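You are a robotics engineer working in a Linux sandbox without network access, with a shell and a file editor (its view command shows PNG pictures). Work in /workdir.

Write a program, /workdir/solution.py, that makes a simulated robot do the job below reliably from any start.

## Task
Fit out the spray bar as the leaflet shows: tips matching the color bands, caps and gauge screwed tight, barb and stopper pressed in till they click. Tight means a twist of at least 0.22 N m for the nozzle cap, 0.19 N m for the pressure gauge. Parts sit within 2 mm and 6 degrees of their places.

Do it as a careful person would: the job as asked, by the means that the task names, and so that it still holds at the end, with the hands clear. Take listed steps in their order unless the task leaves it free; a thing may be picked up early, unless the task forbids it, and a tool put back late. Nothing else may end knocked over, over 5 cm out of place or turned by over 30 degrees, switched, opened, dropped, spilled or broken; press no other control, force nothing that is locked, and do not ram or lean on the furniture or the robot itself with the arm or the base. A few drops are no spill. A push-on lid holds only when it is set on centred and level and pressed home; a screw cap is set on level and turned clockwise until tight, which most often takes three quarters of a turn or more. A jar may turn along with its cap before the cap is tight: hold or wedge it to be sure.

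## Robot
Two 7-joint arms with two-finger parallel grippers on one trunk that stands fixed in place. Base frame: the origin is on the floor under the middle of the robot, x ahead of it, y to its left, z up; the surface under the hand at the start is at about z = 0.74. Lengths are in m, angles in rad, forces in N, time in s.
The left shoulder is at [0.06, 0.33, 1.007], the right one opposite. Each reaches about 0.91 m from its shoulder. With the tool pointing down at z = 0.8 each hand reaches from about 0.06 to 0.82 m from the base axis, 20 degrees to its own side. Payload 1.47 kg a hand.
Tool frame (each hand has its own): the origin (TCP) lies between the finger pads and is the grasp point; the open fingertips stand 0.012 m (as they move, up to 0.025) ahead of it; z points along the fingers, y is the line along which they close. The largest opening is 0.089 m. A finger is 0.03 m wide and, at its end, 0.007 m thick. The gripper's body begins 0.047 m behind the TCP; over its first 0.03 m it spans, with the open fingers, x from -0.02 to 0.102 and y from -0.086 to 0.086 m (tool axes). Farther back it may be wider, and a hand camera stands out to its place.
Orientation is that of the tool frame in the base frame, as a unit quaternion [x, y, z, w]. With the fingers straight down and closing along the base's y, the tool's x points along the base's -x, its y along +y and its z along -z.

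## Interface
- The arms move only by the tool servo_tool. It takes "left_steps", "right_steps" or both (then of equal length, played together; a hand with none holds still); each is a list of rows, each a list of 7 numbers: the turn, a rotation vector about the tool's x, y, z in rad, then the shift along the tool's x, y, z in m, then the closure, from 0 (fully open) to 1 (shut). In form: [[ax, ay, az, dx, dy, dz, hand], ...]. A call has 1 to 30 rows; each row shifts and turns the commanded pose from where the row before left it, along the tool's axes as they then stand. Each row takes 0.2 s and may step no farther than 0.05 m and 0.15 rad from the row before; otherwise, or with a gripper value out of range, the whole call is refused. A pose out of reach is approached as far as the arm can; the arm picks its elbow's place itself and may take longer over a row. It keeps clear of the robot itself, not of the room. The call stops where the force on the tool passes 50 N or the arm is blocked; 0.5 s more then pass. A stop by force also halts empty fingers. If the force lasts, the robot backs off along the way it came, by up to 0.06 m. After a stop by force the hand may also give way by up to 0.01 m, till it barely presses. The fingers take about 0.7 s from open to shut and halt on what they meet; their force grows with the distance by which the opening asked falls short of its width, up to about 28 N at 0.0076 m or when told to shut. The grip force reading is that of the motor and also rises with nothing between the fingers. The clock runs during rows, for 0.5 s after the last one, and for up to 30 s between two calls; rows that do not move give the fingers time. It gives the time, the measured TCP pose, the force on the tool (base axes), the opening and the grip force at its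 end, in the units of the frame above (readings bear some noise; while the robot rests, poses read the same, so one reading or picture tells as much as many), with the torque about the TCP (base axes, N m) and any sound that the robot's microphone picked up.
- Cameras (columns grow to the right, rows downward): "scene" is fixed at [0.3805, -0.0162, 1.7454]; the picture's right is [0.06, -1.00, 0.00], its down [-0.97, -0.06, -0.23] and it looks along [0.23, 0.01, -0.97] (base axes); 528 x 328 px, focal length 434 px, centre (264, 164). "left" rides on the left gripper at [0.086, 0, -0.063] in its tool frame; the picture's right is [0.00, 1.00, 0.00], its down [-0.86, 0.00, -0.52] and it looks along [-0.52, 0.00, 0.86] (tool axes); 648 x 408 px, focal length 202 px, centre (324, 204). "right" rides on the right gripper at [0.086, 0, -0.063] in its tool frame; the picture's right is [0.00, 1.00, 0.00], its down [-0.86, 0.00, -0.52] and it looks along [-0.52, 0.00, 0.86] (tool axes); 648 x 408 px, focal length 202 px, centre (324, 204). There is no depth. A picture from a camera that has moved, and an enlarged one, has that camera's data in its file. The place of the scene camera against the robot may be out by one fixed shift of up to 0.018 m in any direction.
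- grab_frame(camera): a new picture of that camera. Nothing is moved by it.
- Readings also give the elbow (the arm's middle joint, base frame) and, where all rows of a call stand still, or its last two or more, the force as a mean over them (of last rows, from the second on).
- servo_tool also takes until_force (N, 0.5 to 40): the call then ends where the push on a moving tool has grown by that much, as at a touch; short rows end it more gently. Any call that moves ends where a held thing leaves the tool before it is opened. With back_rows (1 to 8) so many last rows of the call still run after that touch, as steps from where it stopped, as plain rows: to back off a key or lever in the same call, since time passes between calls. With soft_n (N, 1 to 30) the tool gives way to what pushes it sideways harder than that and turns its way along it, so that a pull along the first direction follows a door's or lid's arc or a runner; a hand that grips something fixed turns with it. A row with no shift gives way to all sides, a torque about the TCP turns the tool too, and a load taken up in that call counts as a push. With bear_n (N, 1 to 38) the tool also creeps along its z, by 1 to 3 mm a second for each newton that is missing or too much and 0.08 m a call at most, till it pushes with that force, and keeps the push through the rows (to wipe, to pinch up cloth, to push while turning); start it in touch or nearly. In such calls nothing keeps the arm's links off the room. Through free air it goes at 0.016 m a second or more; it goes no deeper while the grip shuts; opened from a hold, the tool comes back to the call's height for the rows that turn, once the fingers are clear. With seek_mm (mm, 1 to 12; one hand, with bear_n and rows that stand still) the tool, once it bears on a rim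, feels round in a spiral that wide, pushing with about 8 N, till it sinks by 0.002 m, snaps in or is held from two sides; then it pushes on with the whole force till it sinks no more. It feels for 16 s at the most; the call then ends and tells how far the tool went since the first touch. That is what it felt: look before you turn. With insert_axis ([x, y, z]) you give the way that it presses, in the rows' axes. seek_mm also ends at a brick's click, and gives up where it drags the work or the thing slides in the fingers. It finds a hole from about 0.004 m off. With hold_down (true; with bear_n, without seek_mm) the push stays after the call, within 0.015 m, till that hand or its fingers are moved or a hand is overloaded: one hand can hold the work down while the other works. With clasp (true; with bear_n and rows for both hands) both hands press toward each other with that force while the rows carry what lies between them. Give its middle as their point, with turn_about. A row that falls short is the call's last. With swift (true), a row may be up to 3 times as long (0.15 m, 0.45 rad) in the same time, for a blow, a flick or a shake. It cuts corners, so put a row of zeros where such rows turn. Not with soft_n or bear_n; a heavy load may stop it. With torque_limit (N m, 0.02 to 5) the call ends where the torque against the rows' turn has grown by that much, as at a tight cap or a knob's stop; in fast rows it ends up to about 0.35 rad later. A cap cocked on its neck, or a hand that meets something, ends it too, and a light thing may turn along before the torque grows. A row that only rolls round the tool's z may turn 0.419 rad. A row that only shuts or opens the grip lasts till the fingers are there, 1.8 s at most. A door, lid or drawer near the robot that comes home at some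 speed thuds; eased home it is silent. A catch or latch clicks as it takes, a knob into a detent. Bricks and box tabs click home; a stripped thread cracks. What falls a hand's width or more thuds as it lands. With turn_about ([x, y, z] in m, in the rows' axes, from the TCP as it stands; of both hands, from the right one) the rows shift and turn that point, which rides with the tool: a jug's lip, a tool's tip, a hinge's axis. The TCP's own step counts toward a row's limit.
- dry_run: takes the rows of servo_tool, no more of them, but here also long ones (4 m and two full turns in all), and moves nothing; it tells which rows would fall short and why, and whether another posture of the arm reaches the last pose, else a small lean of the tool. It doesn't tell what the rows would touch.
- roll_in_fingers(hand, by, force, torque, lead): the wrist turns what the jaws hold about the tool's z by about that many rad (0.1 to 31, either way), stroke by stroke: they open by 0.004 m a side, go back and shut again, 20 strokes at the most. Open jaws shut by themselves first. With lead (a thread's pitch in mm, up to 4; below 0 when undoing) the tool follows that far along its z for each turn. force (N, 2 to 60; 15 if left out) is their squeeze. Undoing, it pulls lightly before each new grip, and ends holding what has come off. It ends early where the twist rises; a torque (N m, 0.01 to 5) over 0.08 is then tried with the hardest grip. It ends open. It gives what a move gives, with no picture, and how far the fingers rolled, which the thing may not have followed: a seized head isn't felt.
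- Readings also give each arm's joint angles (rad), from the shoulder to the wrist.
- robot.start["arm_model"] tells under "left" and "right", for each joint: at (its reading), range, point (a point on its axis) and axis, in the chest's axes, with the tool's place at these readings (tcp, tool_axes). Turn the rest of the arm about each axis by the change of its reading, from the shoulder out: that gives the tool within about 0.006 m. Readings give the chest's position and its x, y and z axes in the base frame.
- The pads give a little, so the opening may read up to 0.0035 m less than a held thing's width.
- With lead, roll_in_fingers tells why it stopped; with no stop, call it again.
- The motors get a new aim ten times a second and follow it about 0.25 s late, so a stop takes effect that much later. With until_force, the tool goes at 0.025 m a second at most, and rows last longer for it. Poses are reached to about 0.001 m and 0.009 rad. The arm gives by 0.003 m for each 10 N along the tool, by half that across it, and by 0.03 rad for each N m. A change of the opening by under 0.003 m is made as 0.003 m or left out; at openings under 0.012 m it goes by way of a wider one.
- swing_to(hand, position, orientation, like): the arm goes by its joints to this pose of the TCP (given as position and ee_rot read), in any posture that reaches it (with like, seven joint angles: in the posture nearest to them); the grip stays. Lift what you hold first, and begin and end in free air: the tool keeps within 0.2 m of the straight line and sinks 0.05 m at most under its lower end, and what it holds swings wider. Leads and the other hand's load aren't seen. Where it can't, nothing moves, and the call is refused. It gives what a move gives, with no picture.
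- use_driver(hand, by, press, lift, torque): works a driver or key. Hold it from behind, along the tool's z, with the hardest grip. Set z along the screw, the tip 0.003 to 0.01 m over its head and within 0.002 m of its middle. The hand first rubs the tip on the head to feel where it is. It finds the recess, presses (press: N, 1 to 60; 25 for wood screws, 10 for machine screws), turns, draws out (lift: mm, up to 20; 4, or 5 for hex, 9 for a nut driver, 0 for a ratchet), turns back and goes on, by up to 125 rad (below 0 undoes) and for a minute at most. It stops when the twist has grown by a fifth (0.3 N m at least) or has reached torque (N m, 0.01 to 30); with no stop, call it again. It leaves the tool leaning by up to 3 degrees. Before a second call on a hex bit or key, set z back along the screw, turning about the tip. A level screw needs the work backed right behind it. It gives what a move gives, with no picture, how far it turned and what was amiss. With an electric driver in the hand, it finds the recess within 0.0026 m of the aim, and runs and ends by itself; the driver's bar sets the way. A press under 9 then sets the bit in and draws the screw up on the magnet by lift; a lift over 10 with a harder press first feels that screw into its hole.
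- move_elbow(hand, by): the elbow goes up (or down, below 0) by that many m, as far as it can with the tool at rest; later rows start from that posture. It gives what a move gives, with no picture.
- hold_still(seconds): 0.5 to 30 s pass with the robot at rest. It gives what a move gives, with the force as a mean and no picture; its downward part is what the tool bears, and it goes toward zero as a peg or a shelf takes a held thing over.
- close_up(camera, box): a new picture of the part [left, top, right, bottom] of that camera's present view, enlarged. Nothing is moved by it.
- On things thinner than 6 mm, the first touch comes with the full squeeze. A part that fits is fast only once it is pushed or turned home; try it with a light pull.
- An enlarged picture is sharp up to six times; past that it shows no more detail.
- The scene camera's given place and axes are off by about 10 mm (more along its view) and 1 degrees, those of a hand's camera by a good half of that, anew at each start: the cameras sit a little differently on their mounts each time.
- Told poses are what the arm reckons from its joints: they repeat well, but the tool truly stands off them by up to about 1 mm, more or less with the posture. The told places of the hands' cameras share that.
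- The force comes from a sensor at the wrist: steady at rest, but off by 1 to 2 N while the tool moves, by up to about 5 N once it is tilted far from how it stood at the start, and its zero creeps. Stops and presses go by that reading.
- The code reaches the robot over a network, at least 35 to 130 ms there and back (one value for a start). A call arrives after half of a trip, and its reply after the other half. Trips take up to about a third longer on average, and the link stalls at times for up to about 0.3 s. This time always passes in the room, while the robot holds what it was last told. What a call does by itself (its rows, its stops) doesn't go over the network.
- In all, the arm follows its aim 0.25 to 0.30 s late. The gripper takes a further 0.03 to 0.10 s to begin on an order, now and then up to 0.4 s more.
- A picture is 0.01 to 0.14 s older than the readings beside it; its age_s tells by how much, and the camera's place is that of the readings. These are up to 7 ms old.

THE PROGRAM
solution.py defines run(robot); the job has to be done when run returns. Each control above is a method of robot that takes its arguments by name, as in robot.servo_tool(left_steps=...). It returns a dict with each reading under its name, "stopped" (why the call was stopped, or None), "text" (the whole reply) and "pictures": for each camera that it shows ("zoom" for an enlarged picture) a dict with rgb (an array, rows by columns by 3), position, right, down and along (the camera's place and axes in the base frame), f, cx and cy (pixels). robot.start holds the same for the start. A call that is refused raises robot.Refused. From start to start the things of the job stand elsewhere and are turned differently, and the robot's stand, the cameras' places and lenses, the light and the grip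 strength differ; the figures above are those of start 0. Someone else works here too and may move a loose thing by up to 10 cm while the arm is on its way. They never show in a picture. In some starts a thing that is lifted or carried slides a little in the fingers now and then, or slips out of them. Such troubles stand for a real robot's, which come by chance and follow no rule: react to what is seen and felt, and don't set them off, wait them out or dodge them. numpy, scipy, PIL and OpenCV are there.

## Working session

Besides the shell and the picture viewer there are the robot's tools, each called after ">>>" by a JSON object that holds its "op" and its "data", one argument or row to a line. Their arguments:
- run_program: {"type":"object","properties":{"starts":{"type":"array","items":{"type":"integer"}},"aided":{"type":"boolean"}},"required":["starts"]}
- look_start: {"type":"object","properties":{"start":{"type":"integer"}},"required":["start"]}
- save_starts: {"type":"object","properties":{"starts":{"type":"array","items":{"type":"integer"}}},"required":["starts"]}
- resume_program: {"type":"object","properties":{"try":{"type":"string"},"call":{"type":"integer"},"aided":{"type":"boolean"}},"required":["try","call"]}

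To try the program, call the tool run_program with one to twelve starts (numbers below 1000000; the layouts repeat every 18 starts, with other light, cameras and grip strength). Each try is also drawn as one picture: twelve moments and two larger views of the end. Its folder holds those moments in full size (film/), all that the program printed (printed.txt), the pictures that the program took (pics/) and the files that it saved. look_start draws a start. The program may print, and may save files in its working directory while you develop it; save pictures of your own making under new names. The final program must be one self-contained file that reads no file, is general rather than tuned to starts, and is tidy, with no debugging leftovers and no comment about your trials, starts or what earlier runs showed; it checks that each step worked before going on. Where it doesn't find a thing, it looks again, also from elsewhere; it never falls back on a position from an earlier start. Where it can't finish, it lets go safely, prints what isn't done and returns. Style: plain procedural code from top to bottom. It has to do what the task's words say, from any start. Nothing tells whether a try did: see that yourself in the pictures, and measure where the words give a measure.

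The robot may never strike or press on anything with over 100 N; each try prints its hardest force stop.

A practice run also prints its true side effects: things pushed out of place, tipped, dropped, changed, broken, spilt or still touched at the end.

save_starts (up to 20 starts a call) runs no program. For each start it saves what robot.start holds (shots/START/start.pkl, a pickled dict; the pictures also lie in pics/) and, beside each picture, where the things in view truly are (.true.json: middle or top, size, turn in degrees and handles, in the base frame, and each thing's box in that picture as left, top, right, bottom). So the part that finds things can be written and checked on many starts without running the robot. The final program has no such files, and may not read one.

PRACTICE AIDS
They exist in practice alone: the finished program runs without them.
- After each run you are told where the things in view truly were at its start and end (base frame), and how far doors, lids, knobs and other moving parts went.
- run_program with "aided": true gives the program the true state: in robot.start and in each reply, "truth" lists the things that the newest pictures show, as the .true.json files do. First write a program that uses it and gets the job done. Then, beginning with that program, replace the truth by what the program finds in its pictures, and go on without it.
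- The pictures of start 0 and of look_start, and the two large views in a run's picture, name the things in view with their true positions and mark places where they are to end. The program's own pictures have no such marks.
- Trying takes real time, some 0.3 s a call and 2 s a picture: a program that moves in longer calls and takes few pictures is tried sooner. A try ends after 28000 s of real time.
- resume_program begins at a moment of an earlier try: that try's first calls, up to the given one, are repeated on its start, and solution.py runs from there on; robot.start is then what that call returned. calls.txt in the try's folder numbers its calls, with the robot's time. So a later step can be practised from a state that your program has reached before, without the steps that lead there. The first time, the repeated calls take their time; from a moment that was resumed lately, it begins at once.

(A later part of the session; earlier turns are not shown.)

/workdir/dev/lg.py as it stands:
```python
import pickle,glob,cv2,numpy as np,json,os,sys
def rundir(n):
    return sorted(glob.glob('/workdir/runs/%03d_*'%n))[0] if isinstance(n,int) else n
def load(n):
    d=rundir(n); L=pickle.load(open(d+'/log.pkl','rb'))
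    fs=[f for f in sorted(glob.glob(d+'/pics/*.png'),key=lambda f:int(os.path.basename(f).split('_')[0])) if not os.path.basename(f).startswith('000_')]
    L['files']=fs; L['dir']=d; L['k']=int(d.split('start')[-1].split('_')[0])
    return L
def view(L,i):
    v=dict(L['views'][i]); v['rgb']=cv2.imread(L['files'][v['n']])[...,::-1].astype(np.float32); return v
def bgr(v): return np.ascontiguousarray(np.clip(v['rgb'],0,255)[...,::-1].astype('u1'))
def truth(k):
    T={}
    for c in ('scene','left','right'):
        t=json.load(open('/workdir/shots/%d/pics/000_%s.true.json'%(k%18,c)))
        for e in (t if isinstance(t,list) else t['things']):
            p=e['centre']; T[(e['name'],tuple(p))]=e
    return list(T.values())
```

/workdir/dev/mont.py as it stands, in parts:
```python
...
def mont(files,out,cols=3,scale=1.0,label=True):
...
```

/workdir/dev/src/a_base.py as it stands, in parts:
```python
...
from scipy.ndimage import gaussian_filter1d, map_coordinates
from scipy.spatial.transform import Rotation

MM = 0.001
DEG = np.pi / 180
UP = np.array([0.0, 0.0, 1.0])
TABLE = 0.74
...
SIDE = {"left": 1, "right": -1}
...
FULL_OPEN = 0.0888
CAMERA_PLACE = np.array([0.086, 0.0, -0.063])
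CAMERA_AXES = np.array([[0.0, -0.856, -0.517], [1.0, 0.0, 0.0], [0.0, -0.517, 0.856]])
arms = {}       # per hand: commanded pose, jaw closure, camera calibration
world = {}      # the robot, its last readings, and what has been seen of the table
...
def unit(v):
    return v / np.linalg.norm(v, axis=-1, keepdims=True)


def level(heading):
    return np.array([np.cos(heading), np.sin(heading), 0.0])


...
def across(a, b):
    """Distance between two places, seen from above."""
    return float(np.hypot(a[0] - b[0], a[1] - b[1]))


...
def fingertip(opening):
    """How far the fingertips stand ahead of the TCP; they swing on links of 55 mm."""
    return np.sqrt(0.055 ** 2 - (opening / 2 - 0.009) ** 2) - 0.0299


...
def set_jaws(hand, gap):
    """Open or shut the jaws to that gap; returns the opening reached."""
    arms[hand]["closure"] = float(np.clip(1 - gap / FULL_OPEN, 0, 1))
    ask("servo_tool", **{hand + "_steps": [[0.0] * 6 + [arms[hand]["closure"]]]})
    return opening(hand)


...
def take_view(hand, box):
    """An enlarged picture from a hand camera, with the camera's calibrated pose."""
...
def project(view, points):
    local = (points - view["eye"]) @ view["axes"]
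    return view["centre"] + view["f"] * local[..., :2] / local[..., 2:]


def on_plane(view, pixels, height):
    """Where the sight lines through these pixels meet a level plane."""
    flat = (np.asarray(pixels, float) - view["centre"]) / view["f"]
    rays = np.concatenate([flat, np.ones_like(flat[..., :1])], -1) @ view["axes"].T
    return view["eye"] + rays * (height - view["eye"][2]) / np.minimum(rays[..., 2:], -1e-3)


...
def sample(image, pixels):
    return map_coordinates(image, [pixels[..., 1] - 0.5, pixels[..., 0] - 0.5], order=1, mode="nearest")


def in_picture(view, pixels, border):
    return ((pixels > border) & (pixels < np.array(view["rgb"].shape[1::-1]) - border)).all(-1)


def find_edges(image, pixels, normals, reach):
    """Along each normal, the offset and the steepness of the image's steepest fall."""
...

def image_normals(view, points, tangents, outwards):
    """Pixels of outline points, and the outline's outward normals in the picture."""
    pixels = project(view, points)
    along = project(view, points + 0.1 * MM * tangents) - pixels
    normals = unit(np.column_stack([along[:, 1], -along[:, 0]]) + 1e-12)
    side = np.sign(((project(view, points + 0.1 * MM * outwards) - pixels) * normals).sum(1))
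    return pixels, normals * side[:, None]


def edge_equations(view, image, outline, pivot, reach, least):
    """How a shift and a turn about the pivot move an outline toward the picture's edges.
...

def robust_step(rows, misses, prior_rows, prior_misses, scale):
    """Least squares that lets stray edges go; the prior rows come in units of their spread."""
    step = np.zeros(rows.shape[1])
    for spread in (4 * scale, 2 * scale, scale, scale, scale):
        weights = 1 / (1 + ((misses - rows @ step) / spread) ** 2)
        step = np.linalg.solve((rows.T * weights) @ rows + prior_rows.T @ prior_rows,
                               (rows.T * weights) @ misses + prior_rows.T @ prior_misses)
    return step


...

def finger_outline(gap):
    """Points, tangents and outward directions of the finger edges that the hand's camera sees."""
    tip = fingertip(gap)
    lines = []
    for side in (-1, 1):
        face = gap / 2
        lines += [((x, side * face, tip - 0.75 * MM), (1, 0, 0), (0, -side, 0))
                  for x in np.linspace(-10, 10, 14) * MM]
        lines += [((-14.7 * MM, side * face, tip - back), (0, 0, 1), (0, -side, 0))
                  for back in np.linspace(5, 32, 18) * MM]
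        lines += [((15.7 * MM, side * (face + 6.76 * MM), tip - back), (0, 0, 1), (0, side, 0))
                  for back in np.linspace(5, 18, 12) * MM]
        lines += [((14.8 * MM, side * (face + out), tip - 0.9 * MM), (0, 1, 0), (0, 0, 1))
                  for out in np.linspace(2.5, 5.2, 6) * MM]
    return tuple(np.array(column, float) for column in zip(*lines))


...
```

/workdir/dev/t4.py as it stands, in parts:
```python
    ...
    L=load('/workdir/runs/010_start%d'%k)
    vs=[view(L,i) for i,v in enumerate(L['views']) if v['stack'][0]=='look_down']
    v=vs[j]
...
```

View /workdir/runs/003_start0/pics/012_zoom.png

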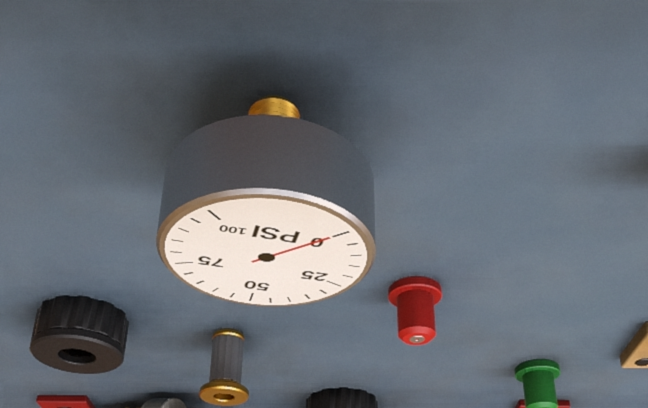

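```bash
cd /workdir && cat > dev/t5.py <<'EOF'
import sys; sys.path.insert(0,'/workdir/dev')
from lg import *
exec(open('/workdir/dev/src/a_base.py').read())
j=json.load(open('/workdir/runs/003_start0/pics/012_zoom.json'))
v=dict(f=j['f'],centre=np.array([j['cx'],j['cy']]),eye=np.array(j['position']),axes=np.column_stack([j['right'],j['down'],j['along']]))
# reference: red tip (0.551,0.058), near rim of its flange's foot at (415,276); top centre (417.5,339)
print('red foot',on_plane(v,[415,276],0.74), 'top',on_plane(v,[417.5,339],0.76))
f=on_plane(v,[274.5,97],0.74); print('stem foot near',f)
d=unit(np.r_[(f-v['eye'])[:2],0])
for r in (6.5,):
    c=f+d*r*MM
    def height(px,back):
        best=min(np.arange(0.74,0.82,0.0001),key=lambda z:abs((on_plane(v,px,z)-c)@d+back)); return best
    zd=height([266,257],0); print('dial centre z',zd, on_plane(v,[266,257],zd),c)
    P=on_plane(v,[[156,243],[376,250],[267,189],[265,305]],zd); print([across(p,c)*1000 for p in P])
    P=on_plane(v,[[163,245],[369,251],[267,197],[265,303]],zd); print([across(p,c)*1000 for p in P])
    print('drum bottom',height([271,115],0.0245),'drum top',height([267,188],0.0245))
    P=on_plane(v,[[248,112],[300,113]],0.74); print(np.linalg.norm(P[0]-P[1]))
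EOF
python3 dev/t5.py
```

```text
red foot [0.52777067 0.06029361 0.74      ] top [0.53535676 0.06076742 0.76      ]
stem foot near [0.44189743 0.01777275 0.74      ]
dial centre z 0.7821999999999953 [0.44840442 0.01672989 0.7822    ] [0.44837316 0.01721166 0.74      ]
[25.096149858383594, 24.525615151982148, 25.470773389210194, 22.8152997910386]
[23.54692933955797, 22.940109171466148, 22.795242352401385, 21.771200090514963]
drum bottom 0.7619999999999976 drum top 0.7811999999999955
0.013056271864662681
```

```bash
cd /workdir && cat > dev/t6.py <<'EOF'
import sys; sys.path.insert(0,'/workdir/dev')
from lg import *
for k in range(18):
    T=truth(k)
    print(k,[(t['centre'],t['tilt']) for t in T if t['name']=='tip gasket' and t['centre'][2]<0.7565],[(t['name'],t['tilt']) for t in T if t['name']!='tip gasket' and t.get('tilt',0)>1])
EOF
python3 dev/t6.py
```

```text
0 [] []
1 [([0.587, 0.145, 0.748], 0)] []
2 [] []
3 [([0.595, 0.087, 0.748], 0), ([0.591, -0.043, 0.753], 37)] []
4 [] []
5 [([0.596, 0.235, 0.748], 0), ([0.587, 0.153, 0.748], 0)] []
6 [([0.589, 0.333, 0.753], 36), ([0.595, 0.285, 0.748], 0), ([0.591, 0.237, 0.748], 0)] []
7 [([0.596, 0.333, 0.753], 35)] []
8 [] []
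9 [([0.588, 0.157, 0.753], 37)] []
10 [([0.598, 0.255, 0.748], 0)] []
11 [([0.586, 0.293, 0.748], 0), ([0.598, 0.236, 0.748], 0)] []
12 [] []
13 [([0.689, 0.207, 0.753], 37)] []
14 [([0.632, 0.337, 0.748], 0)] []
15 [([0.588, 0.053, 0.748], 0)] []
16 [] []
17 [] []
```

```bash
cd /workdir && python3 - <<'EOF'
s=open('dev/src/a_base.py').read()
a=s.index("def image_normals"); b=s.index("def robust_step")
s=s[:a]+'''def edge_equations(view, image, points, normals, pivot, reach, least):
    """How a shift and a turn about the pivot move an outline toward the picture's edges.

    Returns one row of six factors (pixels per metre and per radian) and one miss in pixels for
    each outline point that has an edge within reach.
    """
    pixels = project(view, points)
    misses, steepness = find_edges(image, pixels, normals, reach)
    local = (points - view["eye"]) @ view["axes"]
    pull = np.column_stack([normals, -(normals * local[:, :2]).sum(1) / local[:, 2]])
    pull = (pull * view["f"] / local[:, 2:]) @ view["axes"].T
    good = (steepness > least) & in_picture(view, pixels, 4)
    return np.column_stack([pull, np.cross(points - pivot, pull)])[good], misses[good]


'''+s[b:]
a=s.index("def finger_outline")
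s=s[:a]+'''def finger_outline(view):
    """Points on the finger edges that a hand's camera sees, and their normals in the picture."""
    face, tip = view["opening"] / 2, fingertip(view["opening"])
    lines = []
    for side in (-1, 1):
        lines += [((x, side * face, tip - 0.75 * MM), (1, 0, 0), (0, -side, 0))
                  for x in np.linspace(-10, 10, 14) * MM]
        lines += [((-14.7 * MM, side * face, tip - back), (0, 0, 1), (0, -side, 0))
                  for back in np.linspace(5, 32, 18) * MM]
        lines += [((14.8 * MM, side * (face + out), tip - 0.9 * MM), (0, 1, 0), (0, 0, 1))
                  for out in np.linspace(2.5, 5.2, 6) * MM]
        lines += [((15.7 * MM, side * (face + 6.8 * MM), tip - back), (0, 0, 1), (0, side, 0))
                  for back in np.linspace(5, 18, 12) * MM if face > 30 * MM]
    points, tangents, outwards = (np.array(column, float) for column in zip(*lines))
    pixels = project(view, points)
    along = project(view, points + 0.1 * MM * tangents) - pixels
    normals = unit(np.column_stack([along[:, 1], -along[:, 0]]))
    side = np.sign(((project(view, points + 0.1 * MM * outwards) - pixels) * normals).sum(1))
    return points, normals * side[:, None]


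def calibrate(hand):
    """Find how the camera sits on the hand from its view of the hand's own fingers."""
    views = []
    for gap, boxes in ((0.02, [(243, 204, 405, 306)]), (FULL_OPEN, [(170, 220, 332, 322), (316, 220, 478, 322)])):
        set_jaws(hand, gap)
        views += [take_view(hand, box) for box in boxes]
    eye, axes = CAMERA_PLACE, unit(CAMERA_AXES.T).T
    pivot = np.array([0.0, 0.0, 0.015])
    for reach in (70, 50, 30, 16, 8, 4, 3, 3):
        found = []
        for view in views:
            view = dict(view, eye=eye, axes=axes)
            darkness = -view["rgb"][..., 2] / np.percentile(view["rgb"][..., 2], 75)
            found.append(edge_equations(view, darkness, *finger_outline(view), pivot, reach, 0.06))
        rows, misses = (np.concatenate(column) for column in zip(*found))
        steady = np.diag([1 / 0.01] * 3 + [1 / (0.1 * DEG if reach > 20 else 2 * DEG)] * 3) * max(1, reach / 4)
        step = robust_step(rows, misses, steady, np.zeros(6), max(0.4, reach / 12))
        back = Rotation.from_rotvec(-step[3:]).as_matrix()
        eye, axes = pivot + back @ (eye - pivot - step[:3]), back @ axes
    arms[hand].update(eye=eye, eye_axes=axes, table=np.median(chroma(views[0]["rgb"][:80]), (0, 1)))
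    return np.sum(np.abs(misses) < 1.5) > 100
'''
open('dev/src/a_base.py','w').write(s)
EOF
cat > dev/src/b_vision.py <<'EOF'


# ---------------------------------------------------------------- shapes and colours

RING = np.array([level(turn) for turn in np.linspace(0, 2 * np.pi, 36, endpoint=False)])


def drum(bottom, top, radius, top_radius=None):
    """Corner points of a round piece; sizes in mm."""
    return np.r_[RING * radius + UP * bottom, RING * (top_radius or radius) + UP * top] * MM


def block(xs, ys, zs):
    """Corner points of a box; limits in mm."""
    return np.array([(x, y, z) for x in xs for y in ys for z in zs]) * MM


# Limits on (log red/green, log blue/green, log brightness), each taken against the table's:
# three weights, the least sum, and the sum's margin in a plain case.
COLOURS = {
    "yellow": [(0, -1, 0, 0.27, 0.35), (-1, -1, 0, 0.05, 0.15), (1, 0, 0, -0.12, 0.15)],
    "wood": [(0, -1, 0, 0.3, 0.25), (1, 0, 0, 0.12, 0.12)],
    "orange": [(1, 0, 0, 0.48, 0.15), (0, -1, 0, 0.27, 0.2)],
    "red": [(1, 0, 0, 0.45, 0.45), (0, 1, 0, -0.33, 0.12), (1, -2, 0, 0.3, 0.3)],
    "green": [(-1, -1, 0, 0.45, 0.45), (-1, 0, 0, 0.1, 0.2)],
    "blue": [(-1, 1, 0, 0.28, 0.28), (0, 1, 0, 0.1, 0.15)],
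    "purple": [(1, 1, 0, 0.4, 0.4), (0, 1, 0, 0.15, 0.15), (1, 0, 0, 0.1, 0.15)],
    "black": [(0.7, -0.7, -1, 0.36, 0.25), (1, 0, 0, -0.06, 0.06), (-1, 0, 0, -0.4, 0.1), (0, 1, 0, -0.35, 0.1)],
    "white": [(0, 0.6, 1, 0.08, 0.2), (0, 1, 0, -0.42, 0.1), (1, -1, 0, 0.08, 0.08)],
}

# Per kind: its colour, the pieces in that colour, its other pieces, and the tilts at which it rests,
# the usual one first.  Heights count from the end that goes in first.
TIP = [drum(0, 4, 9.35), drum(4, 18, 6.5), drum(18, 20, 6.5, 4.5)]
KINDS = {
    "strainer": ("yellow", [drum(23.7, 26.6, 9.3), drum(0, 2, 6.3)], [drum(2, 23.7, 6.15)], (0, 83, 180)),
    "gasket": ("orange", [drum(0, 4, 9.25)], [], (0, 36)),
    "green tip": ("green", TIP, [], (0, 101, 180)),
    "yellow tip": ("yellow", TIP, [], (0, 101, 180)),
    "blue tip": ("blue", TIP, [], (0, 101, 180)),
    "red tip": ("red", TIP, [], (0, 101, 180)),
    "cap": ("black", [drum(0, 17, 16.6)], [], (0, 90)),
    "gauge": ("white", [drum(44, 44.5, 23.5)], [drum(22, 44, 26), drum(0, 22, 6.6)], (0, 50)),
    "barb": ("white", [drum(0, 14, 8), drum(14, 26, 13), drum(26, 58, 8.4)], [], (97, 0)),
    "stopper": ("purple", [drum(0, 13, 5.9), drum(13, 29, 11.8)], [], (90, 0, 180)),
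    "peg rack": ("wood", [block((-16, 16), (-97.5, 97.5), (0, 6))], [], (0,)),
    "strainer rack": ("wood", [block((-16.5, 16.5), (-100, 100), (0, 12))], [], (0,)),
    "fitting rack": ("wood", [block((-20, 20), (-82.5, 82.5), (0, 15))], [], (0,)),
    "stand": ("red", [block((-44, 44), (-11, 11), (0, 9)), block((-19, 19), (-9, 9), (9, 49))], [], (0,)),
}
FIXTURES = ("peg rack", "strainer rack", "fitting rack", "stand")
LOOSE = tuple(kind for kind in KINDS if kind not in FIXTURES)
BANDS = ("green", "yellow", "blue", "red")
BORE = {"inlet": 8.2, "gauge": 6.85, "flush": 6.2, "nozzle": 9.8}
PEG = [drum(6, 15, 7), drum(15, 19, 4)]


def placed(thing, pieces):
    return [thing["foot"] + piece @ thing["axes"].T for piece in pieces]


def solid(thing):
    return placed(thing, KINDS[thing["kind"]][1] + KINDS[thing["kind"]][2])


def middle(thing):
    points = np.concatenate(solid(thing))
    heights = (points - thing["foot"]) @ thing["axes"][:, 2]
    return thing["foot"] + thing["axes"][:, 2] * (heights.min() + heights.max()) / 2


def resting(kind, tilt, heading, floor):
    """A thing of that kind over the origin, tilted toward the heading and touching the floor."""
    thing = {"kind": kind, "foot": np.zeros(3), "axes": Rotation.from_euler("yz", [tilt, heading]).as_matrix()}
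    thing["foot"] = UP * (floor - np.concatenate(solid(thing))[:, 2].min())
    return thing


def gripper_pieces(gap):
    """The gripper's boxes in the tool frame; the two finger plates come first."""
    face, tip = gap / 2 / MM, fingertip(gap) / MM
    fingers = [((-15.5, 15.5), (0, 7), (-42, -0.5)), ((-9, 9), (7, 12.5), (-42, -6)), ((-16, 16), (0, 20), (-75, -40)),
               ((-8, 8), (15, 38), (-80, -48)), ((-8, 8), (15, min(58, 88 - face)), (-90, -60))]
    return ([block(xs, side * (face + np.array(ys)), tip + np.array(zs)) for xs, ys, zs in fingers for side in (-1, 1)]
            + [block((-29, 29), (-52, 52), (-100, -45)), block((-38, 38), (-52, 52), (-160, -100)),
               block((-58, -33), (-16, 16), (-118, -83)), block((70, 112), (-16, 16), (-100, -58)),
               block((-50, 50), (-50, 50), (-300, -160))])


def chroma(rgb):
    logs = np.log(rgb + 6)
    return np.stack([logs[..., 0] - logs[..., 1], logs[..., 2] - logs[..., 1]], -1)


def tones(view):
    """Hue and brightness of each pixel against the table's."""
    if "tones" not in view:
        rgb = cv2.GaussianBlur(view["rgb"], (0, 0), 0.6)
        hue, light = chroma(rgb), np.log(rgb + 6).mean(2)
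        table = arms[view["hand"]]["table"]
        for width in (0.12, 0.06):
            bare = (np.abs(hue - table).max(2) < width) & (light > 3.7)
            table = np.median(hue[bare], 0) if bare.mean() > 0.03 else table
        usual = np.median(light[bare]) if bare.any() else np.median(light)
        bare = (bare & (np.abs(light - usual) < 0.35)).astype(np.float32)
        lit, share = (cv2.blur(cv2.blur(image, (91, 91)), (91, 91)) for image in (bare * (light - usual), bare))
        view["tones"] = np.dstack([hue - table, light - usual - lit / (share + 0.05)]).astype(np.float32)
    return view["tones"]


def likeness(view, colour):
    """How well each pixel matches a colour: about 1 where it does, below 0 where it doesn't."""
    if colour not in view:
        limits = np.array(COLOURS[colour], np.float32)
        view[colour] = np.clip(((tones(view) @ limits[:, :3].T - limits[:, 3]) / limits[:, 4]).min(2), -1.5, 3)
    return view[colour]


def covered(view, pieces):
    """The pixels that these pieces take up."""
    mask = np.zeros(view["rgb"].shape[:2], np.uint8)
    for piece in pieces:
        if ((piece - view["eye"]) @ view["axes"][:, 2]).min() > 0.01:
            cv2.fillConvexPoly(mask, cv2.convexHull(project(view, piece).astype(np.int32)), 1)
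    return mask > 0


def own_fingers(view):
    if "fingers" not in view:
        place, axes = view["tool"]
        mask = covered(view, placed({"foot": place, "axes": axes}, gripper_pieces(view["opening"])[:10]))
        view["fingers"] = cv2.dilate(mask.astype(np.uint8), np.ones((7, 7), np.uint8)) > 0
    return view["fingers"]


def pixels_per_mm(view, point):
    return view["f"] * MM / ((point - view["eye"]) @ view["axes"][:, 2])


# ---------------------------------------------------------------- fitting shapes to pictures

def outline(view, pieces):
    """Points on the outline of some convex pieces, and the outline's normals in the picture."""
    hulls, points, normals, owners = [], [], [], []
    for number, piece in enumerate(pieces):
        corners = cv2.convexHull(project(view, piece).astype(np.float32), returnPoints=False)[:, 0]
        loop = piece[np.r_[corners, corners[0]]]
        flat = project(view, loop)
        sides = np.diff(flat, axis=0)
        facing = unit(np.column_stack([sides[:, 1], -sides[:, 0]]) + 1e-12)
        way = np.r_[0, np.cumsum(np.linalg.norm(sides, axis=1))]
        stops = np.arange(0.5, way[-1], max(1.0, way[-1] / 150, pixels_per_mm(view, piece[0])))
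        hulls.append((facing, (facing * flat[:-1]).sum(1)))
        points.append(np.column_stack([np.interp(stops, way, column) for column in loop.T]))
        normals.append(facing[np.searchsorted(way, stops) - 1])
        owners.append(np.full(len(stops), number))
    points, normals, owners = np.concatenate(points), np.concatenate(normals), np.concatenate(owners)
    beside = project(view, points) + normals
    free = in_picture(view, beside, 3) & (sample(own_fingers(view), beside) == 0)
    for number, (facing, limits) in enumerate(hulls):
        free &= (owners == number) | ((beside @ facing.T - limits).max(1) > 0)
    return points[free], normals[free]


def fit(view, image, thing, pieces, freedom, reaches):
    """Move a thing till the outline of its pieces lies on the image's edges.

    Each row of freedom is a shift and a turn by which the thing may well be off; reaches are in mm.
    """
    thing, freedom = dict(thing), np.array(freedom)
    total, stiff = np.zeros(len(freedom)), 3 * np.eye(len(freedom))
    for reach in reaches:
        shapes = placed(thing, pieces)
        pivot = np.concatenate(shapes).mean(0)
        reach = max(1.5, reach * pixels_per_mm(view, pivot))
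        rows, misses = edge_equations(view, image, *outline(view, shapes), pivot, reach, 0.05)
        step = robust_step(rows @ freedom.T, misses, stiff, -stiff @ total, max(0.5, reach / 5))
        total += step
        move = step @ freedom
        turn = Rotation.from_rotvec(move[3:]).as_matrix()
        thing.update(foot=pivot + move[:3] + turn @ (thing["foot"] - pivot), axes=turn @ thing["axes"])
    return thing


def match(view, image, shapes):
    """From 0 to 1: how much of the outline has the image high just inside and low just outside."""
    points, normals = outline(view, shapes)
    if len(points) < 12:
        return 0.0
    pixels, scale = project(view, points), pixels_per_mm(view, points[0])
    inside, outside = (sample(image, pixels + way * max(1.3, 0.7 * scale) * normals) for way in (-1, 1))
    return float(np.mean(np.clip(1.5 * (inside - outside), 0, 1) * np.clip(2 * inside + 1, 0, 1)))


def shift(way, size):
    return np.r_[np.array(way) * size, 0, 0, 0]


def twist(way, size):
    return np.r_[0, 0, 0, np.array(way) * size]


ON_A_FLOOR = [shift((1, 0, 0), 0.02), shift((0, 1, 0), 0.02), twist(UP, 0.7)]


def pegs():
    return [{"foot": rack["foot"] + rack["axes"][:, 1] * along, "axes": rack["axes"]}
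            for rack in world["fixtures"] if rack["kind"] == "peg rack" for along in (-0.075, -0.025, 0.025, 0.075)]


def floor_at(place):
    """Height of the table or rack under a place."""
    for rack in world["fixtures"]:
        size = KINDS[rack["kind"]][1][0].max(0)
        if (np.abs((place - rack["foot"]) @ rack["axes"])[:2] < size[:2]).all():
            return TABLE + size[2]
    return TABLE


def ways_to_rest(view, kind, pixel, heading):
    """The poses in which a thing of that kind could show at this pixel, the usual ones first."""
    spot = on_plane(view, pixel, TABLE + 0.012)
    floor = TABLE if kind in FIXTURES else floor_at(spot)
    if kind == "gasket":
        peg = min(pegs(), key=lambda peg: across(peg["foot"], spot), default=None)
        away = across(peg["foot"], spot) if peg else 1.0
        poses = [(0, 0, TABLE + 0.015)] * (away < 0.007) + [(0, 0, floor)] * (away > 0.012)
        if 0.007 <= away < 0.018:
            poses.append((36 * DEG, np.arctan2(*(spot - peg["foot"])[1::-1]), floor))
        groups = [poses]
    elif kind in FIXTURES:
        groups = [[(0, heading + (kind != "stand") * np.pi / 2, floor)]]
    else:
        turns = 8 if kind == "stopper" else 2
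        groups = [[(tilt * DEG, heading + 2 * np.pi * turn / turns, floor) for turn in range(turns if tilt % 180 else 1)]
                  for tilt in KINDS[kind][3]]
    for group in groups:
        things = [resting(kind, *pose) for pose in group]
        for thing in things:
            shown = placed(thing, KINDS[kind][1][:1] if kind == "strainer" else KINDS[kind][1])
            centre = np.concatenate(shown).mean(0)
            thing["foot"] = thing["foot"] + on_plane(view, pixel, centre[2]) - centre
        yield things


def blobs(view, mask, least, most):
    """Middle pixel and heading of the long side for each patch whose area, in square mm, is in range."""
    count, labels, stats, centres = cv2.connectedComponentsWithStats(mask.astype(np.uint8))
    for label in range(1, count):
        spot = on_plane(view, centres[label], TABLE)
        area = stats[label, cv2.CC_STAT_AREA] / pixels_per_mm(view, spot) ** 2
        if least < area < most and 0.27 < spot[0] < 0.98 and abs(spot[1]) < 0.62:
            ground = on_plane(view, np.argwhere(labels == label)[::3, ::-1], TABLE)[:, :2]
            long_side = np.linalg.eigh(np.cov(ground.T))[1][:, 1]
            yield centres[label] + 0.5, np.arctan2(long_side[1], long_side[0])


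def cores(view, mask, radius):
    """What stays of a mask's patches, their holes filled, when that many mm are pared off."""
    filled = np.zeros(mask.shape, np.uint8)
    cv2.drawContours(filled, cv2.findContours(mask.astype(np.uint8), cv2.RETR_EXTERNAL, cv2.CHAIN_APPROX_SIMPLE)[0], -1, 1, -1)
    scale = pixels_per_mm(view, on_plane(view, np.array(mask.shape[::-1]) / 2, TABLE))
    return cv2.distanceTransform(filled, cv2.DIST_L2, 5) > radius * scale


def find(view, kind, hidden):
    """All things of a kind that the view shows outside the hidden pixels."""
    colour, pieces = KINDS[kind][:2]
    image = likeness(view, colour)
    mask = (image > 0) & ~hidden
    if kind in FIXTURES:
        spots = list(blobs(view, cores(view, mask, 3), *((700, 4500) if kind == "stand" else (3000, 10000))))
    else:
        pare = {"cap": 11, "gauge": 12, "barb": 3, "gasket": 0}.get(kind, 2)
        spots = list(blobs(view, cores(view, mask, pare), 15, 2500 if colour in ("white", "black") else 900))
    found = []
    for pixel, heading in spots:
        tries = []
        for things in ways_to_rest(view, kind, pixel, heading):
            for thing in things:
                thing = fit(view, image, thing, pieces, ON_A_FLOOR, (7, 4, 2, 1.2))
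                tries.append(dict(thing, match=match(view, image, placed(thing, pieces)) - 0.05 * bool(tries and not tries[0]["axes"][2, 2] == thing["axes"][2, 2])))
            if max(thing["match"] for thing in tries) > 0.85:
                break
        best = max(tries, key=lambda thing: thing["match"])
        sight = unit(view["eye"] - best["foot"])
        whole = in_picture(view, project(view, np.concatenate(placed(best, pieces))), 2).all()
        if best["match"] > 0.4 and whole:
            found.append(dict(best, worth=best["match"] * sight[2] ** 2 * pixels_per_mm(view, best["foot"]) ** 0.5))
    return found


def best_of(things, apart):
    """The things that no better seen one comes nearer to than that."""
    kept = []
    for thing in sorted(things, key=lambda thing: -thing["worth"]):
        if all(across(middle(thing), middle(other)) > apart for other in kept):
            kept.append(thing)
    return kept
EOF
cat > dev/vz.py <<'EOF'
import sys; sys.path.insert(0,'/workdir/dev')
from lg import *; from mont import mont
import time
for _f in ('a_base','b_vision'): exec(open('/workdir/dev/src/%s.py'%_f).read())
def draw(v,things,im=None,col=(0,255,255),txt=True):
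    im=bgr(v) if im is None else im
    for t in things:
        P,n=outline(v,placed(t,KINDS[t['kind']][1]))
        for p in project(v,P): cv2.circle(im,(int(p[0]*16-8),int(p[1]*16-8)),8,col,-1,cv2.LINE_AA,4)
        if txt and len(P):
            p=project(v,P).max(0); cv2.putText(im,'%s %.2f'%(t['kind'][:5],t.get('match',0)),(int(p[0])-20,int(p[1])+8),0,0.38,(255,255,255),1,cv2.LINE_AA)
    return im
def survey_views(d):
    L=load(d)
    for h in SIDE:
        arms[h]=dict(L['arms'][h]); 
        if 'table' not in arms[h]:
            i=[i for i,v in enumerate(L['views']) if v['hand']==h][0]; arms[h]['table']=np.median(chroma(view(L,i)['rgb'][:80]),(0,1))
    return L,[view(L,i) for i,v in enumerate(L['views']) if v['stack'][0]=='look_down']
EOF
cat > dev/t7.py <<'EOF'
exec(open('/workdir/dev/vz.py').read())
for k in (1,2,3,8,11,12):
    L,vs=survey_views('/workdir/runs/010_start%d'%k); world['fixtures']=[]
    t0=time.time()
    F=[t for v in vs for kind in FIXTURES for t in find(v,kind,own_fingers(v))]
    print(k,round(time.time()-t0,1),[(t['kind'][:5],t['foot'][:2].round(3).tolist(),round(t['match'],2)) for t in best_of(F,0.03)])
    if k==3: mont([draw(v,best_of(F,0.03)) for v in vs[1:5]],'/workdir/v/a.png',2,1.0)
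EOF
python3 dev/t7.py
```

```text
1 0.7 [('fitti', [0.518, -0.278], 0.89), ('peg r', [0.588, 0.195], 0.97), ('peg r', [0.519, 0.192], 0.93), ('stand', [0.698, 0.077], 0.81)]
2 0.7 [('fitti', [0.573, -0.334], 0.88), ('stand', [0.752, -0.198], 0.86), ('stand', [0.752, 0.028], 0.79), ('peg r', [0.642, 0.145], 0.97), ('peg r', [0.572, 0.142], 0.93)]
3 0.6 [('peg r', [0.521, 0.044], 0.92), ('peg r', [0.59, 0.046], 0.96), ('fitti', [0.521, -0.432], 0.9), ('stand', [0.701, -0.07], 0.84), ('stand', [0.684, -0.297], 0.59)]
8 0.7 [('fitti', [0.573, -0.284], 0.87), ('peg r', [0.643, 0.197], 0.97), ('stand', [0.752, 0.076], 0.85), ('peg r', [0.574, 0.196], 0.89), ('stand', [0.751, -0.15], 0.73)]
11 0.6 [('peg r', [0.59, 0.245], 0.98), ('peg r', [0.521, 0.242], 0.92), ('fitti', [0.52, -0.228], 0.88), ('stand', [0.701, 0.127], 0.77)]
12 0.6 [('peg r', [0.691, 0.248], 0.99), ('peg r', [0.621, 0.25], 0.95), ('fitti', [0.62, -0.234], 0.87), ('stand', [0.8, 0.133], 0.8)]
```

View /workdir/v/a.png

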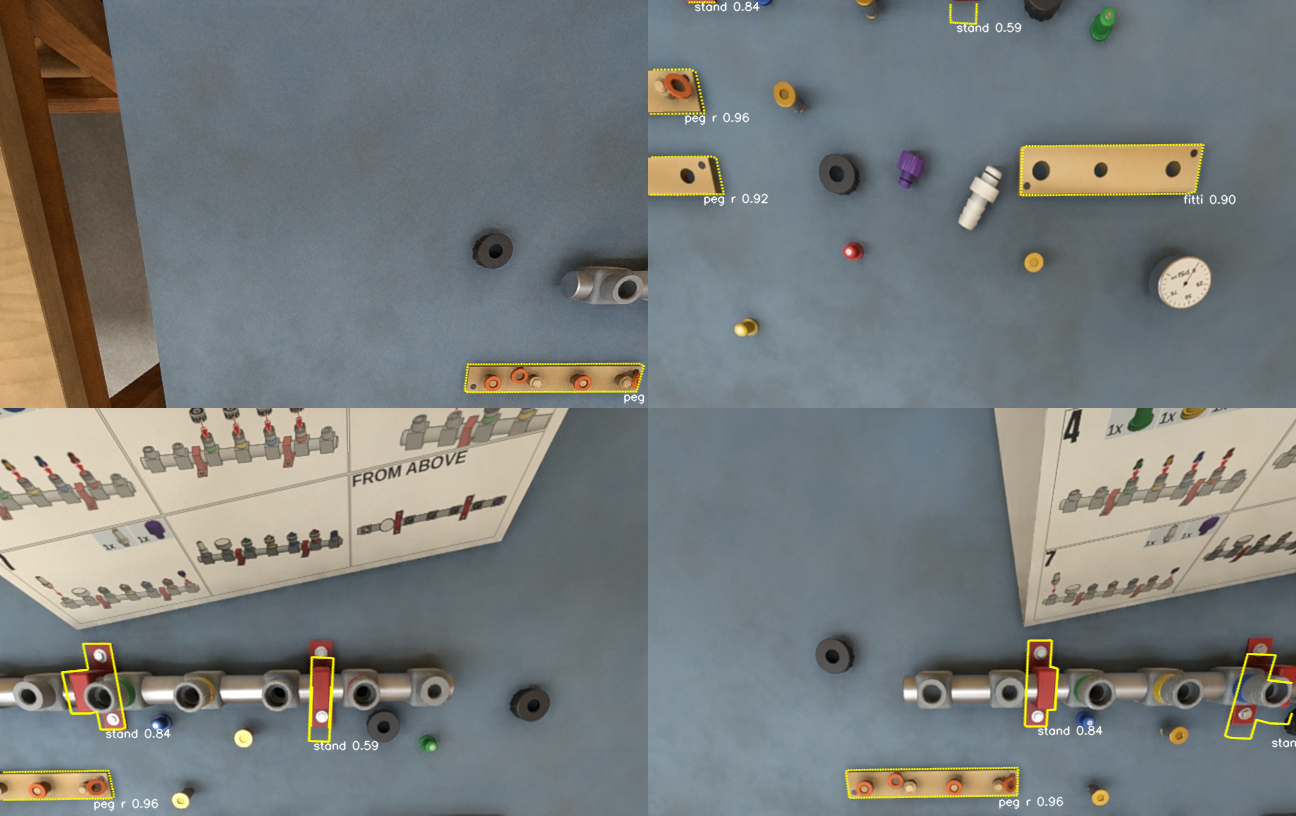

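```bash
cd /workdir && python3 - <<'EOF'
s=open('dev/src/b_vision.py').read()
s=s.replace('''    "stand": ("red", [block((-44, 44), (-11, 11), (0, 9)), block((-19, 19), (-9, 9), (9, 49))], [], (0,)),
}
FIXTURES = ("peg rack", "strainer rack", "fitting rack", "stand")
LOOSE = tuple(kind for kind in KINDS if kind not in FIXTURES)
BANDS = ("green", "yellow", "blue", "red")
BORE = {"inlet": 8.2, "gauge": 6.85, "flush": 6.2, "nozzle": 9.8}
PEG = [drum(6, 15, 7), drum(15, 19, 4)]
''','''}
RACKS = ("peg rack", "strainer rack", "fitting rack")
LOOSE = tuple(kind for kind in KINDS if kind not in RACKS)
PEG = [drum(6, 15, 7), drum(15, 19, 4)]
BANDS = ("green", "yellow", "blue", "red")

# The bar's ports: name, place along the bar, height of the rim over the table, radius of the bore, in mm.
PORTS = [("IN", 220, 61, 8.2), ("GAUGE", 150, 61, 6.85), ("nozzle 1", 75, 80, 9.8), ("nozzle 2", 0, 80, 9.8),
         ("nozzle 3", -75, 80, 9.8), ("nozzle 4", -150, 80, 9.8), ("FLUSH", -220, 61, 6.2)]
STANDS = (-112.5, 112.5)
BAR = ([block((-13, 13), (-246, 246), (13, 33)), block((-9, 9), (-246, 246), (33, 39))]
       + [block((-44, 44), (y - 11, y + 11), (0, 9)) for y in STANDS]
       + [block((-19, 19), (y - 9, y + 9), (9, 49)) for y in STANDS]
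       + [drum(9, 13, 6) + np.array([x, y, 0]) * MM for x in (-32, 32) for y in STANDS]
       + [block((-17, 17), (y - 17, y + 17), (9, 43)) for _, y, _, _ in PORTS]
       + [drum(43, rim, 13.3) + np.array([0, y, 0]) * MM for _, y, rim, _ in PORTS])
''')
s=s.replace('FIXTURES','RACKS').replace('world["fixtures"]','world["racks"]')
s=s.replace('''groups = [[(0, heading + (kind != "stand") * np.pi / 2, floor)]]''','''groups = [[(0, heading + np.pi / 2, floor)]]''')
s=s.replace('''spots = list(blobs(view, cores(view, mask, 3), *((700, 4500) if kind == "stand" else (3000, 10000))))''','''spots = list(blobs(view, cores(view, mask, 3), 3000, 10000))''')
a=s.index("    found = []\n    for pixel, heading in spots:"); b=s.index("def best_of")
s=s[:a]+'''    found = []
    for pixel, heading in spots:
        tries = []
        for rank, things in enumerate(ways_to_rest(view, kind, pixel, heading)):
            for thing in things:
                thing = fit(view, image, thing, pieces, ON_A_FLOOR, (7, 4, 2, 1.2))
                tries.append(dict(thing, match=match(view, image, placed(thing, pieces)) - 0.08 * (rank > 0)))
            if any(thing["match"] > 0.85 for thing in tries):
                break
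        best = max(tries, key=lambda thing: thing["match"], default=None)
        if best and best["match"] > 0.45 and in_picture(view, project(view, np.concatenate(placed(best, pieces))), 2).all():
            sight = unit(view["eye"] - best["foot"])
            found.append(dict(best, worth=best["match"] * sight[2] * pixels_per_mm(view, best["foot"]) ** 0.25))
    return found


'''+s[b:]
s+='''

# ---------------------------------------------------------------- what stands on the table

GRID = np.stack(np.meshgrid(np.arange(0.3, 1.0, 0.002), np.arange(-0.62, 0.62, 0.002), [0.0], indexing="ij"), -1)[:, :, 0]


def from_above(view, image, height):
    """An image laid out on the grid, and the cells that the view holds."""
    pixels = project(view, GRID + UP * height)
    return sample(image, pixels), in_picture(view, pixels, 2)


def leaflet_pixels(view):
    """The pixels of any wide sheet of paper."""
    paper = cv2.morphologyEx((likeness(view, "paper") > 0).astype(np.uint8), cv2.MORPH_CLOSE, np.ones((5, 5), np.uint8))
    mask = np.zeros(paper.shape, np.uint8)
    for contour in cv2.findContours(paper, cv2.RETR_EXTERNAL, cv2.CHAIN_APPROX_SIMPLE)[0]:
        ground = on_plane(view, contour[:, 0], TABLE)
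        if cv2.contourArea(ground[:, :2].astype(np.float32)) > 0.006 and ground[:, 0].mean() > 0.75 > 1.3 * abs(ground[:, 1].mean()):
            cv2.fillConvexPoly(mask, cv2.convexHull(contour), 1)
    return mask > 0


def find_leaflet(views):
    """Slabs that step back and up over the leaning leaflet."""
    hides, shows = np.zeros((2,) + GRID.shape[:2], bool)
    for view in views:
        paper, seen = from_above(view, leaflet_pixels(view).astype(np.float32), TABLE)
        hides |= seen & (paper > 0.5)
        shows |= seen & (paper < 0.5) & (from_above(view, np.abs(tones(view)[..., :2]).max(2), TABLE)[0] < 0.07)
    cells = GRID[cv2.morphologyEx((hides & ~shows).astype(np.uint8), cv2.MORPH_OPEN, np.ones((3, 3), np.uint8)) > 0]
    if not len(cells):
        return []
    rim = cells[cv2.convexHull(cells[:, :2].astype(np.float32), returnPoints=False)[:, 0]]
    return [np.r_[rim + (0.014 * step, 0, TABLE + 0.045 * step), rim + (0.014 * step, 0, TABLE + 0.045 * (step + 1))]
            for step in range(7)]


def find_racks(views):
    """The wooden racks; the one for the gaskets has pegs where the other has dark holes."""
    racks = []
    for view in views:
        for rack in best_of([rack for kind in RACKS[1:] for rack in find(view, kind, leaflet_pixels(view))], 0.03):
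            spots = rack["foot"] + UP * 0.012 + np.outer((-0.075, -0.025, 0.025, 0.075), rack["axes"][:, 1])
            if rack["kind"] == "strainer rack" and np.median(sample(likeness(view, "wood"), project(view, spots))) > 0.3:
                rack = fit(view, likeness(view, "wood"), dict(rack, kind="peg rack"), KINDS["peg rack"][1], ON_A_FLOOR, (4, 2, 1.2))
            racks.append(rack)
    return best_of(racks, 0.03)


def band_colours(views, bar):
    """How much of each band colour shows around the neck of each nozzle."""
    shares = np.zeros((4, len(BANDS)))
    for view in views:
        for row, (_, along, _, _) in enumerate(PORTS[2:6]):
            neck = bar["foot"] + (bar["axes"][:, 1] * along + UP * 49 + RING * 13.5) * MM
            pixels = project(view, neck[(RING * unit(view["eye"] - neck)).sum(1) > 0.15])
            pixels = pixels[in_picture(view, pixels, 2)]
            shares[row] += [(sample(likeness(view, colour), pixels) > 0).sum() for colour in BANDS]
    return shares


def locate_port(view, port, reaches):
    """The port where the view shows its bore, and how well the bore shows."""
    bore = [drum(-1.1, -1.1, port["bore"])]
    image = -3 * tones(view)[..., 2]
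    port = fit(view, image, port, bore, ON_A_FLOOR[:2], reaches)
    return dict(port, match=match(view, image - image.min() * 0 + 3, placed(port, bore)))


def find_bar(views):
    """The bar, by the red feet of its two stands, and its ports with the colours of their bands."""
    layers = [from_above(view, ((likeness(view, "red") > 0) & ~leaflet_pixels(view)).astype(np.float32), TABLE + 0.008)
              for view in views]
    red = sum(layer * seen for layer, seen in layers) / np.maximum(1, sum(seen for _, seen in layers))
    offsets = np.moveaxis(np.mgrid[-70:71, -70:71] * 2.0, 0, -1)
    tries = []
    for turn in np.arange(-90, 90, 3) * DEG:
        x, y = np.abs(offsets @ level(turn)[:2]), np.abs(np.abs(offsets @ level(turn + np.pi / 2)[:2]) - STANDS[1])
        feet, around = (20 < x) & (x < 44) & (y < 11), (20 < x) & (x < 52) & (y < 19)
        score = cv2.filter2D(red.astype(np.float32), -1, (1.5 * feet - 0.5 * around) / feet.sum(), borderType=cv2.BORDER_CONSTANT)
        tries.append((score.max(), turn, GRID[np.unravel_index(score.argmax(), score.shape)] + UP * TABLE))
    score, turn, foot = max(tries, key=lambda entry: entry[0])
    ends = [{"foot": foot, "axes": Rotation.from_euler("z", turn + half).as_matrix()} for half in (0, np.pi)]
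    bar = max(ends, key=lambda bar: np.sqrt(band_colours(views, bar).max(1)).sum())
    shares = band_colours(views, bar)
    rows, colours = linear_sum_assignment(np.sqrt(shares), maximize=True)
    if score < 0.25 or np.sort(shares[rows, colours])[1] < 3:
        return None, []
    bands = [None, None] + [BANDS[colour] for colour in colours] + [None]
    return bar, [{"name": name, "band": band, "bore": bore, "axes": bar["axes"], "holds": [],
                  "foot": bar["foot"] + (bar["axes"][:, 1] * along + UP * rim) * MM}
                 for band, (name, along, rim, bore) in zip(bands, PORTS)]


def fitted_pieces():
    """The bar with all that has been fitted to it."""
    return placed(world["bar"], BAR) + [piece for port in world["ports"] for part in port["holds"] for piece in solid(part)]


def find_parts(view):
    """The loose parts that a view shows."""
    hidden = own_fingers(view) | leaflet_pixels(view) | covered(view, world["leaflet"][:1] + fitted_pieces())
    hidden = cv2.dilate(hidden.astype(np.uint8), np.ones((3, 3), np.uint8)) > 0
    wood = cv2.dilate(covered(view, [solid(rack)[0] for rack in world["racks"]]).astype(np.uint8), np.ones((5, 5), np.uint8)) > 0
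    parts = [part for kind in LOOSE for part in find(view, kind, hidden | wood if KINDS[kind][0] == "yellow" else hidden)]
    return best_of(parts, 0.014)
'''
s=s.replace('''    "white": [''','''    "paper": [(0, 0.4, 1, 0.05, 0.2), (0, 1, 0, -0.45, 0.1), (1, -1, 0, 0.12, 0.08)],
    "white": [''')
open('dev/src/b_vision.py','w').write(s)
s=open('dev/src/a_base.py').read()
s=s.replace("from scipy.spatial","from scipy.optimize import linear_sum_assignment\nfrom scipy.spatial")
open('dev/src/a_base.py','w').write(s)
EOF
cat > dev/t7.py <<'EOF'
exec(open('/workdir/dev/vz.py').read())
ds=sys.argv[2:] or sorted(glob.glob('/workdir/runs/010_start*'))
for d in ds:
    L,vs=survey_views(d); k=L['k']; world['racks']=[]
    t0=time.time()
    world['leaflet']=find_leaflet(vs); world['racks']=find_racks(vs); world['bar'],world['ports']=find_bar(vs); t1=time.time()
    per=[find_parts(v) for v in vs]; P=best_of(sum(per,[]),0.014)
    b=world['bar']
    print(k,'t %.1f %.1f'%(t1-t0,time.time()-t1),'bar',b['foot'][:2].round(3),round(np.degrees(np.arctan2(b['axes'][1,0],b['axes'][0,0]))),''.join(p['band'][0] for p in world['ports'][2:6]),[(t['kind'][:5],t['foot'][:2].round(3).tolist()) for t in world['racks']],'leaf',world['leaflet'][0].min(0)[:2].round(2) if world['leaflet'] else None)
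    T=truth(k); used=set(); err=[]
    for t in T:
        kind=t['name'].replace('tip ','').replace('spray ','').replace('nozzle ','').replace('hose ','')
        c=np.array(t['centre']); i=min(range(len(P)),key=lambda i:across(middle(P[i]),c))
        e=across(middle(P[i]),c)
        if e>0.008: print('   MISSED',kind,c)
        else:
            used.add(i); err.append(e)
            if P[i]['kind']!=kind or abs(middle(P[i])[2]-c[2])>0.0015: print('   WRONG',kind,c,P[i]['kind'],middle(P[i]).round(3),round(P[i]['match'],2))
    print('   err %.1f max %.1f'%(np.mean(err)*1e3,np.max(err)*1e3),'lowest %.2f'%min(P[i]['match'] for i in used),'others',[(p['kind'],middle(p).round(3).tolist(),round(p['match'],2)) for i,p in enumerate(P) if i not in used])
    if k==int(sys.argv[1]): mont([draw(vs[i],per[i]) for i in (1,4,3,0,5,2)],'/workdir/v/a.png',3,0.85)
EOF
python3 dev/t7.py 8
```

```text
1 t 1.8 1.3 bar [ 0.698 -0.034] 0 gybr [('fitti', [0.518, -0.278]), ('strai', [0.518, 0.193]), ('peg r', [0.588, 0.195])] leaf [ 0.77 -0.39]
   err 2.5 max 4.4 lowest 0.68 others [('stopper', [0.537, -0.109, 0.752], 0.98), ('gauge', [0.548, -0.384, 0.762], 0.91), ('barb', [0.425, -0.357, 0.753], 0.66), ('strainer', [0.603, -0.018, 0.753], 0.61), ('strainer', [0.605, 0.015, 0.753], 0.6)]
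11 t 1.8 1.3 bar [0.702 0.016] 0 gybr [('fitti', [0.52, -0.228]), ('strai', [0.52, 0.243])] leaf [ 0.83 -0.21]
   WRONG strainer [0.795 0.074 0.753] yellow tip [0.799 0.079 0.75 ] 1.0
   WRONG gasket [0.59  0.32  0.757] gasket [0.595 0.32  0.742] 1.0
   MISSED strainer [0.367 0.166 0.753]
   WRONG gasket [0.586 0.293 0.748] gasket [0.588 0.293 0.742] 1.0
   WRONG gasket [0.598 0.236 0.748] gasket [0.6   0.235 0.742] 1.0
   WRONG strainer [0.646 0.185 0.753] yellow tip [0.641 0.179 0.75 ] 1.0
   WRONG gasket [0.59  0.17  0.757] gasket [0.595 0.165 0.742] 1.0
   err 2.6 max 7.7 lowest 0.91 others [('stopper', [0.699, -0.267, 0.752], 1.0), ('gauge', [0.37, -0.098, 0.762], 1.0), ('yellow tip', [0.362, 0.158, 0.75], 1.0), ('gasket', [0.585, 0.177, 0.742], 1.0), ('yellow tip', [0.363, 0.175, 0.75], 0.88), ('gasket', [0.584, 0.332, 0.742], 1.0), ('gasket', [0.799, 0.061, 0.742], 0.67), ('yellow tip', [0.397, 0.311, 0.75], 0.51)]Traceback (most recent call last):
  File "/workdir/dev/t7.py", line 7, in <module>
    per=[find_parts(v) for v in vs]; P=best_of(sum(per,[]),0.014)
         ~~~~~~~~~~^^^
  File "<string>", line 412, in find_parts
  File "<string>", line 407, in fitted_pieces
  File "<string>", line 69, in placed
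TypeError: 'NoneType' object is not subscriptable
```

```bash
cd /workdir && cat > dev/t8.py <<'EOF'
exec(open('/workdir/dev/vz.py').read())
import collections
# colour statistics of labelled areas, using the truth and the racks
rows=[]
for k in (11,12,2):
    L,vs=survey_views('/workdir/runs/010_start%d'%k)
    for i in (1,4):
        v=vs[i]; t=tones(v)
        ims=[bgr(v)]+[cv2.applyColorMap(np.clip(128+85*likeness(v,c),0,255).astype('u1'),cv2.COLORMAP_JET) for c in ('yellow','orange','black')]
        rows+= [cv2.resize(im[120:408,0:458] if i==4 else im[120:408,190:648],(648,408)) for im in ims]
mont(rows[:16],'/workdir/v/a.png',4,0.62)
L,vs=survey_views('/workdir/runs/010_start12'); world['racks']=[]
for b in ({'foot':np.array([0.8,0.02,0.74]),'axes':np.eye(3)},): print(band_colours(vs,b))
EOF
python3 dev/t8.py
```

```text
[[ 4.  1.  0.  0.]
 [ 0. 17.  0.  0.]
 [ 0.  0.  7.  0.]
 [ 0.  0.  0.  6.]]
```

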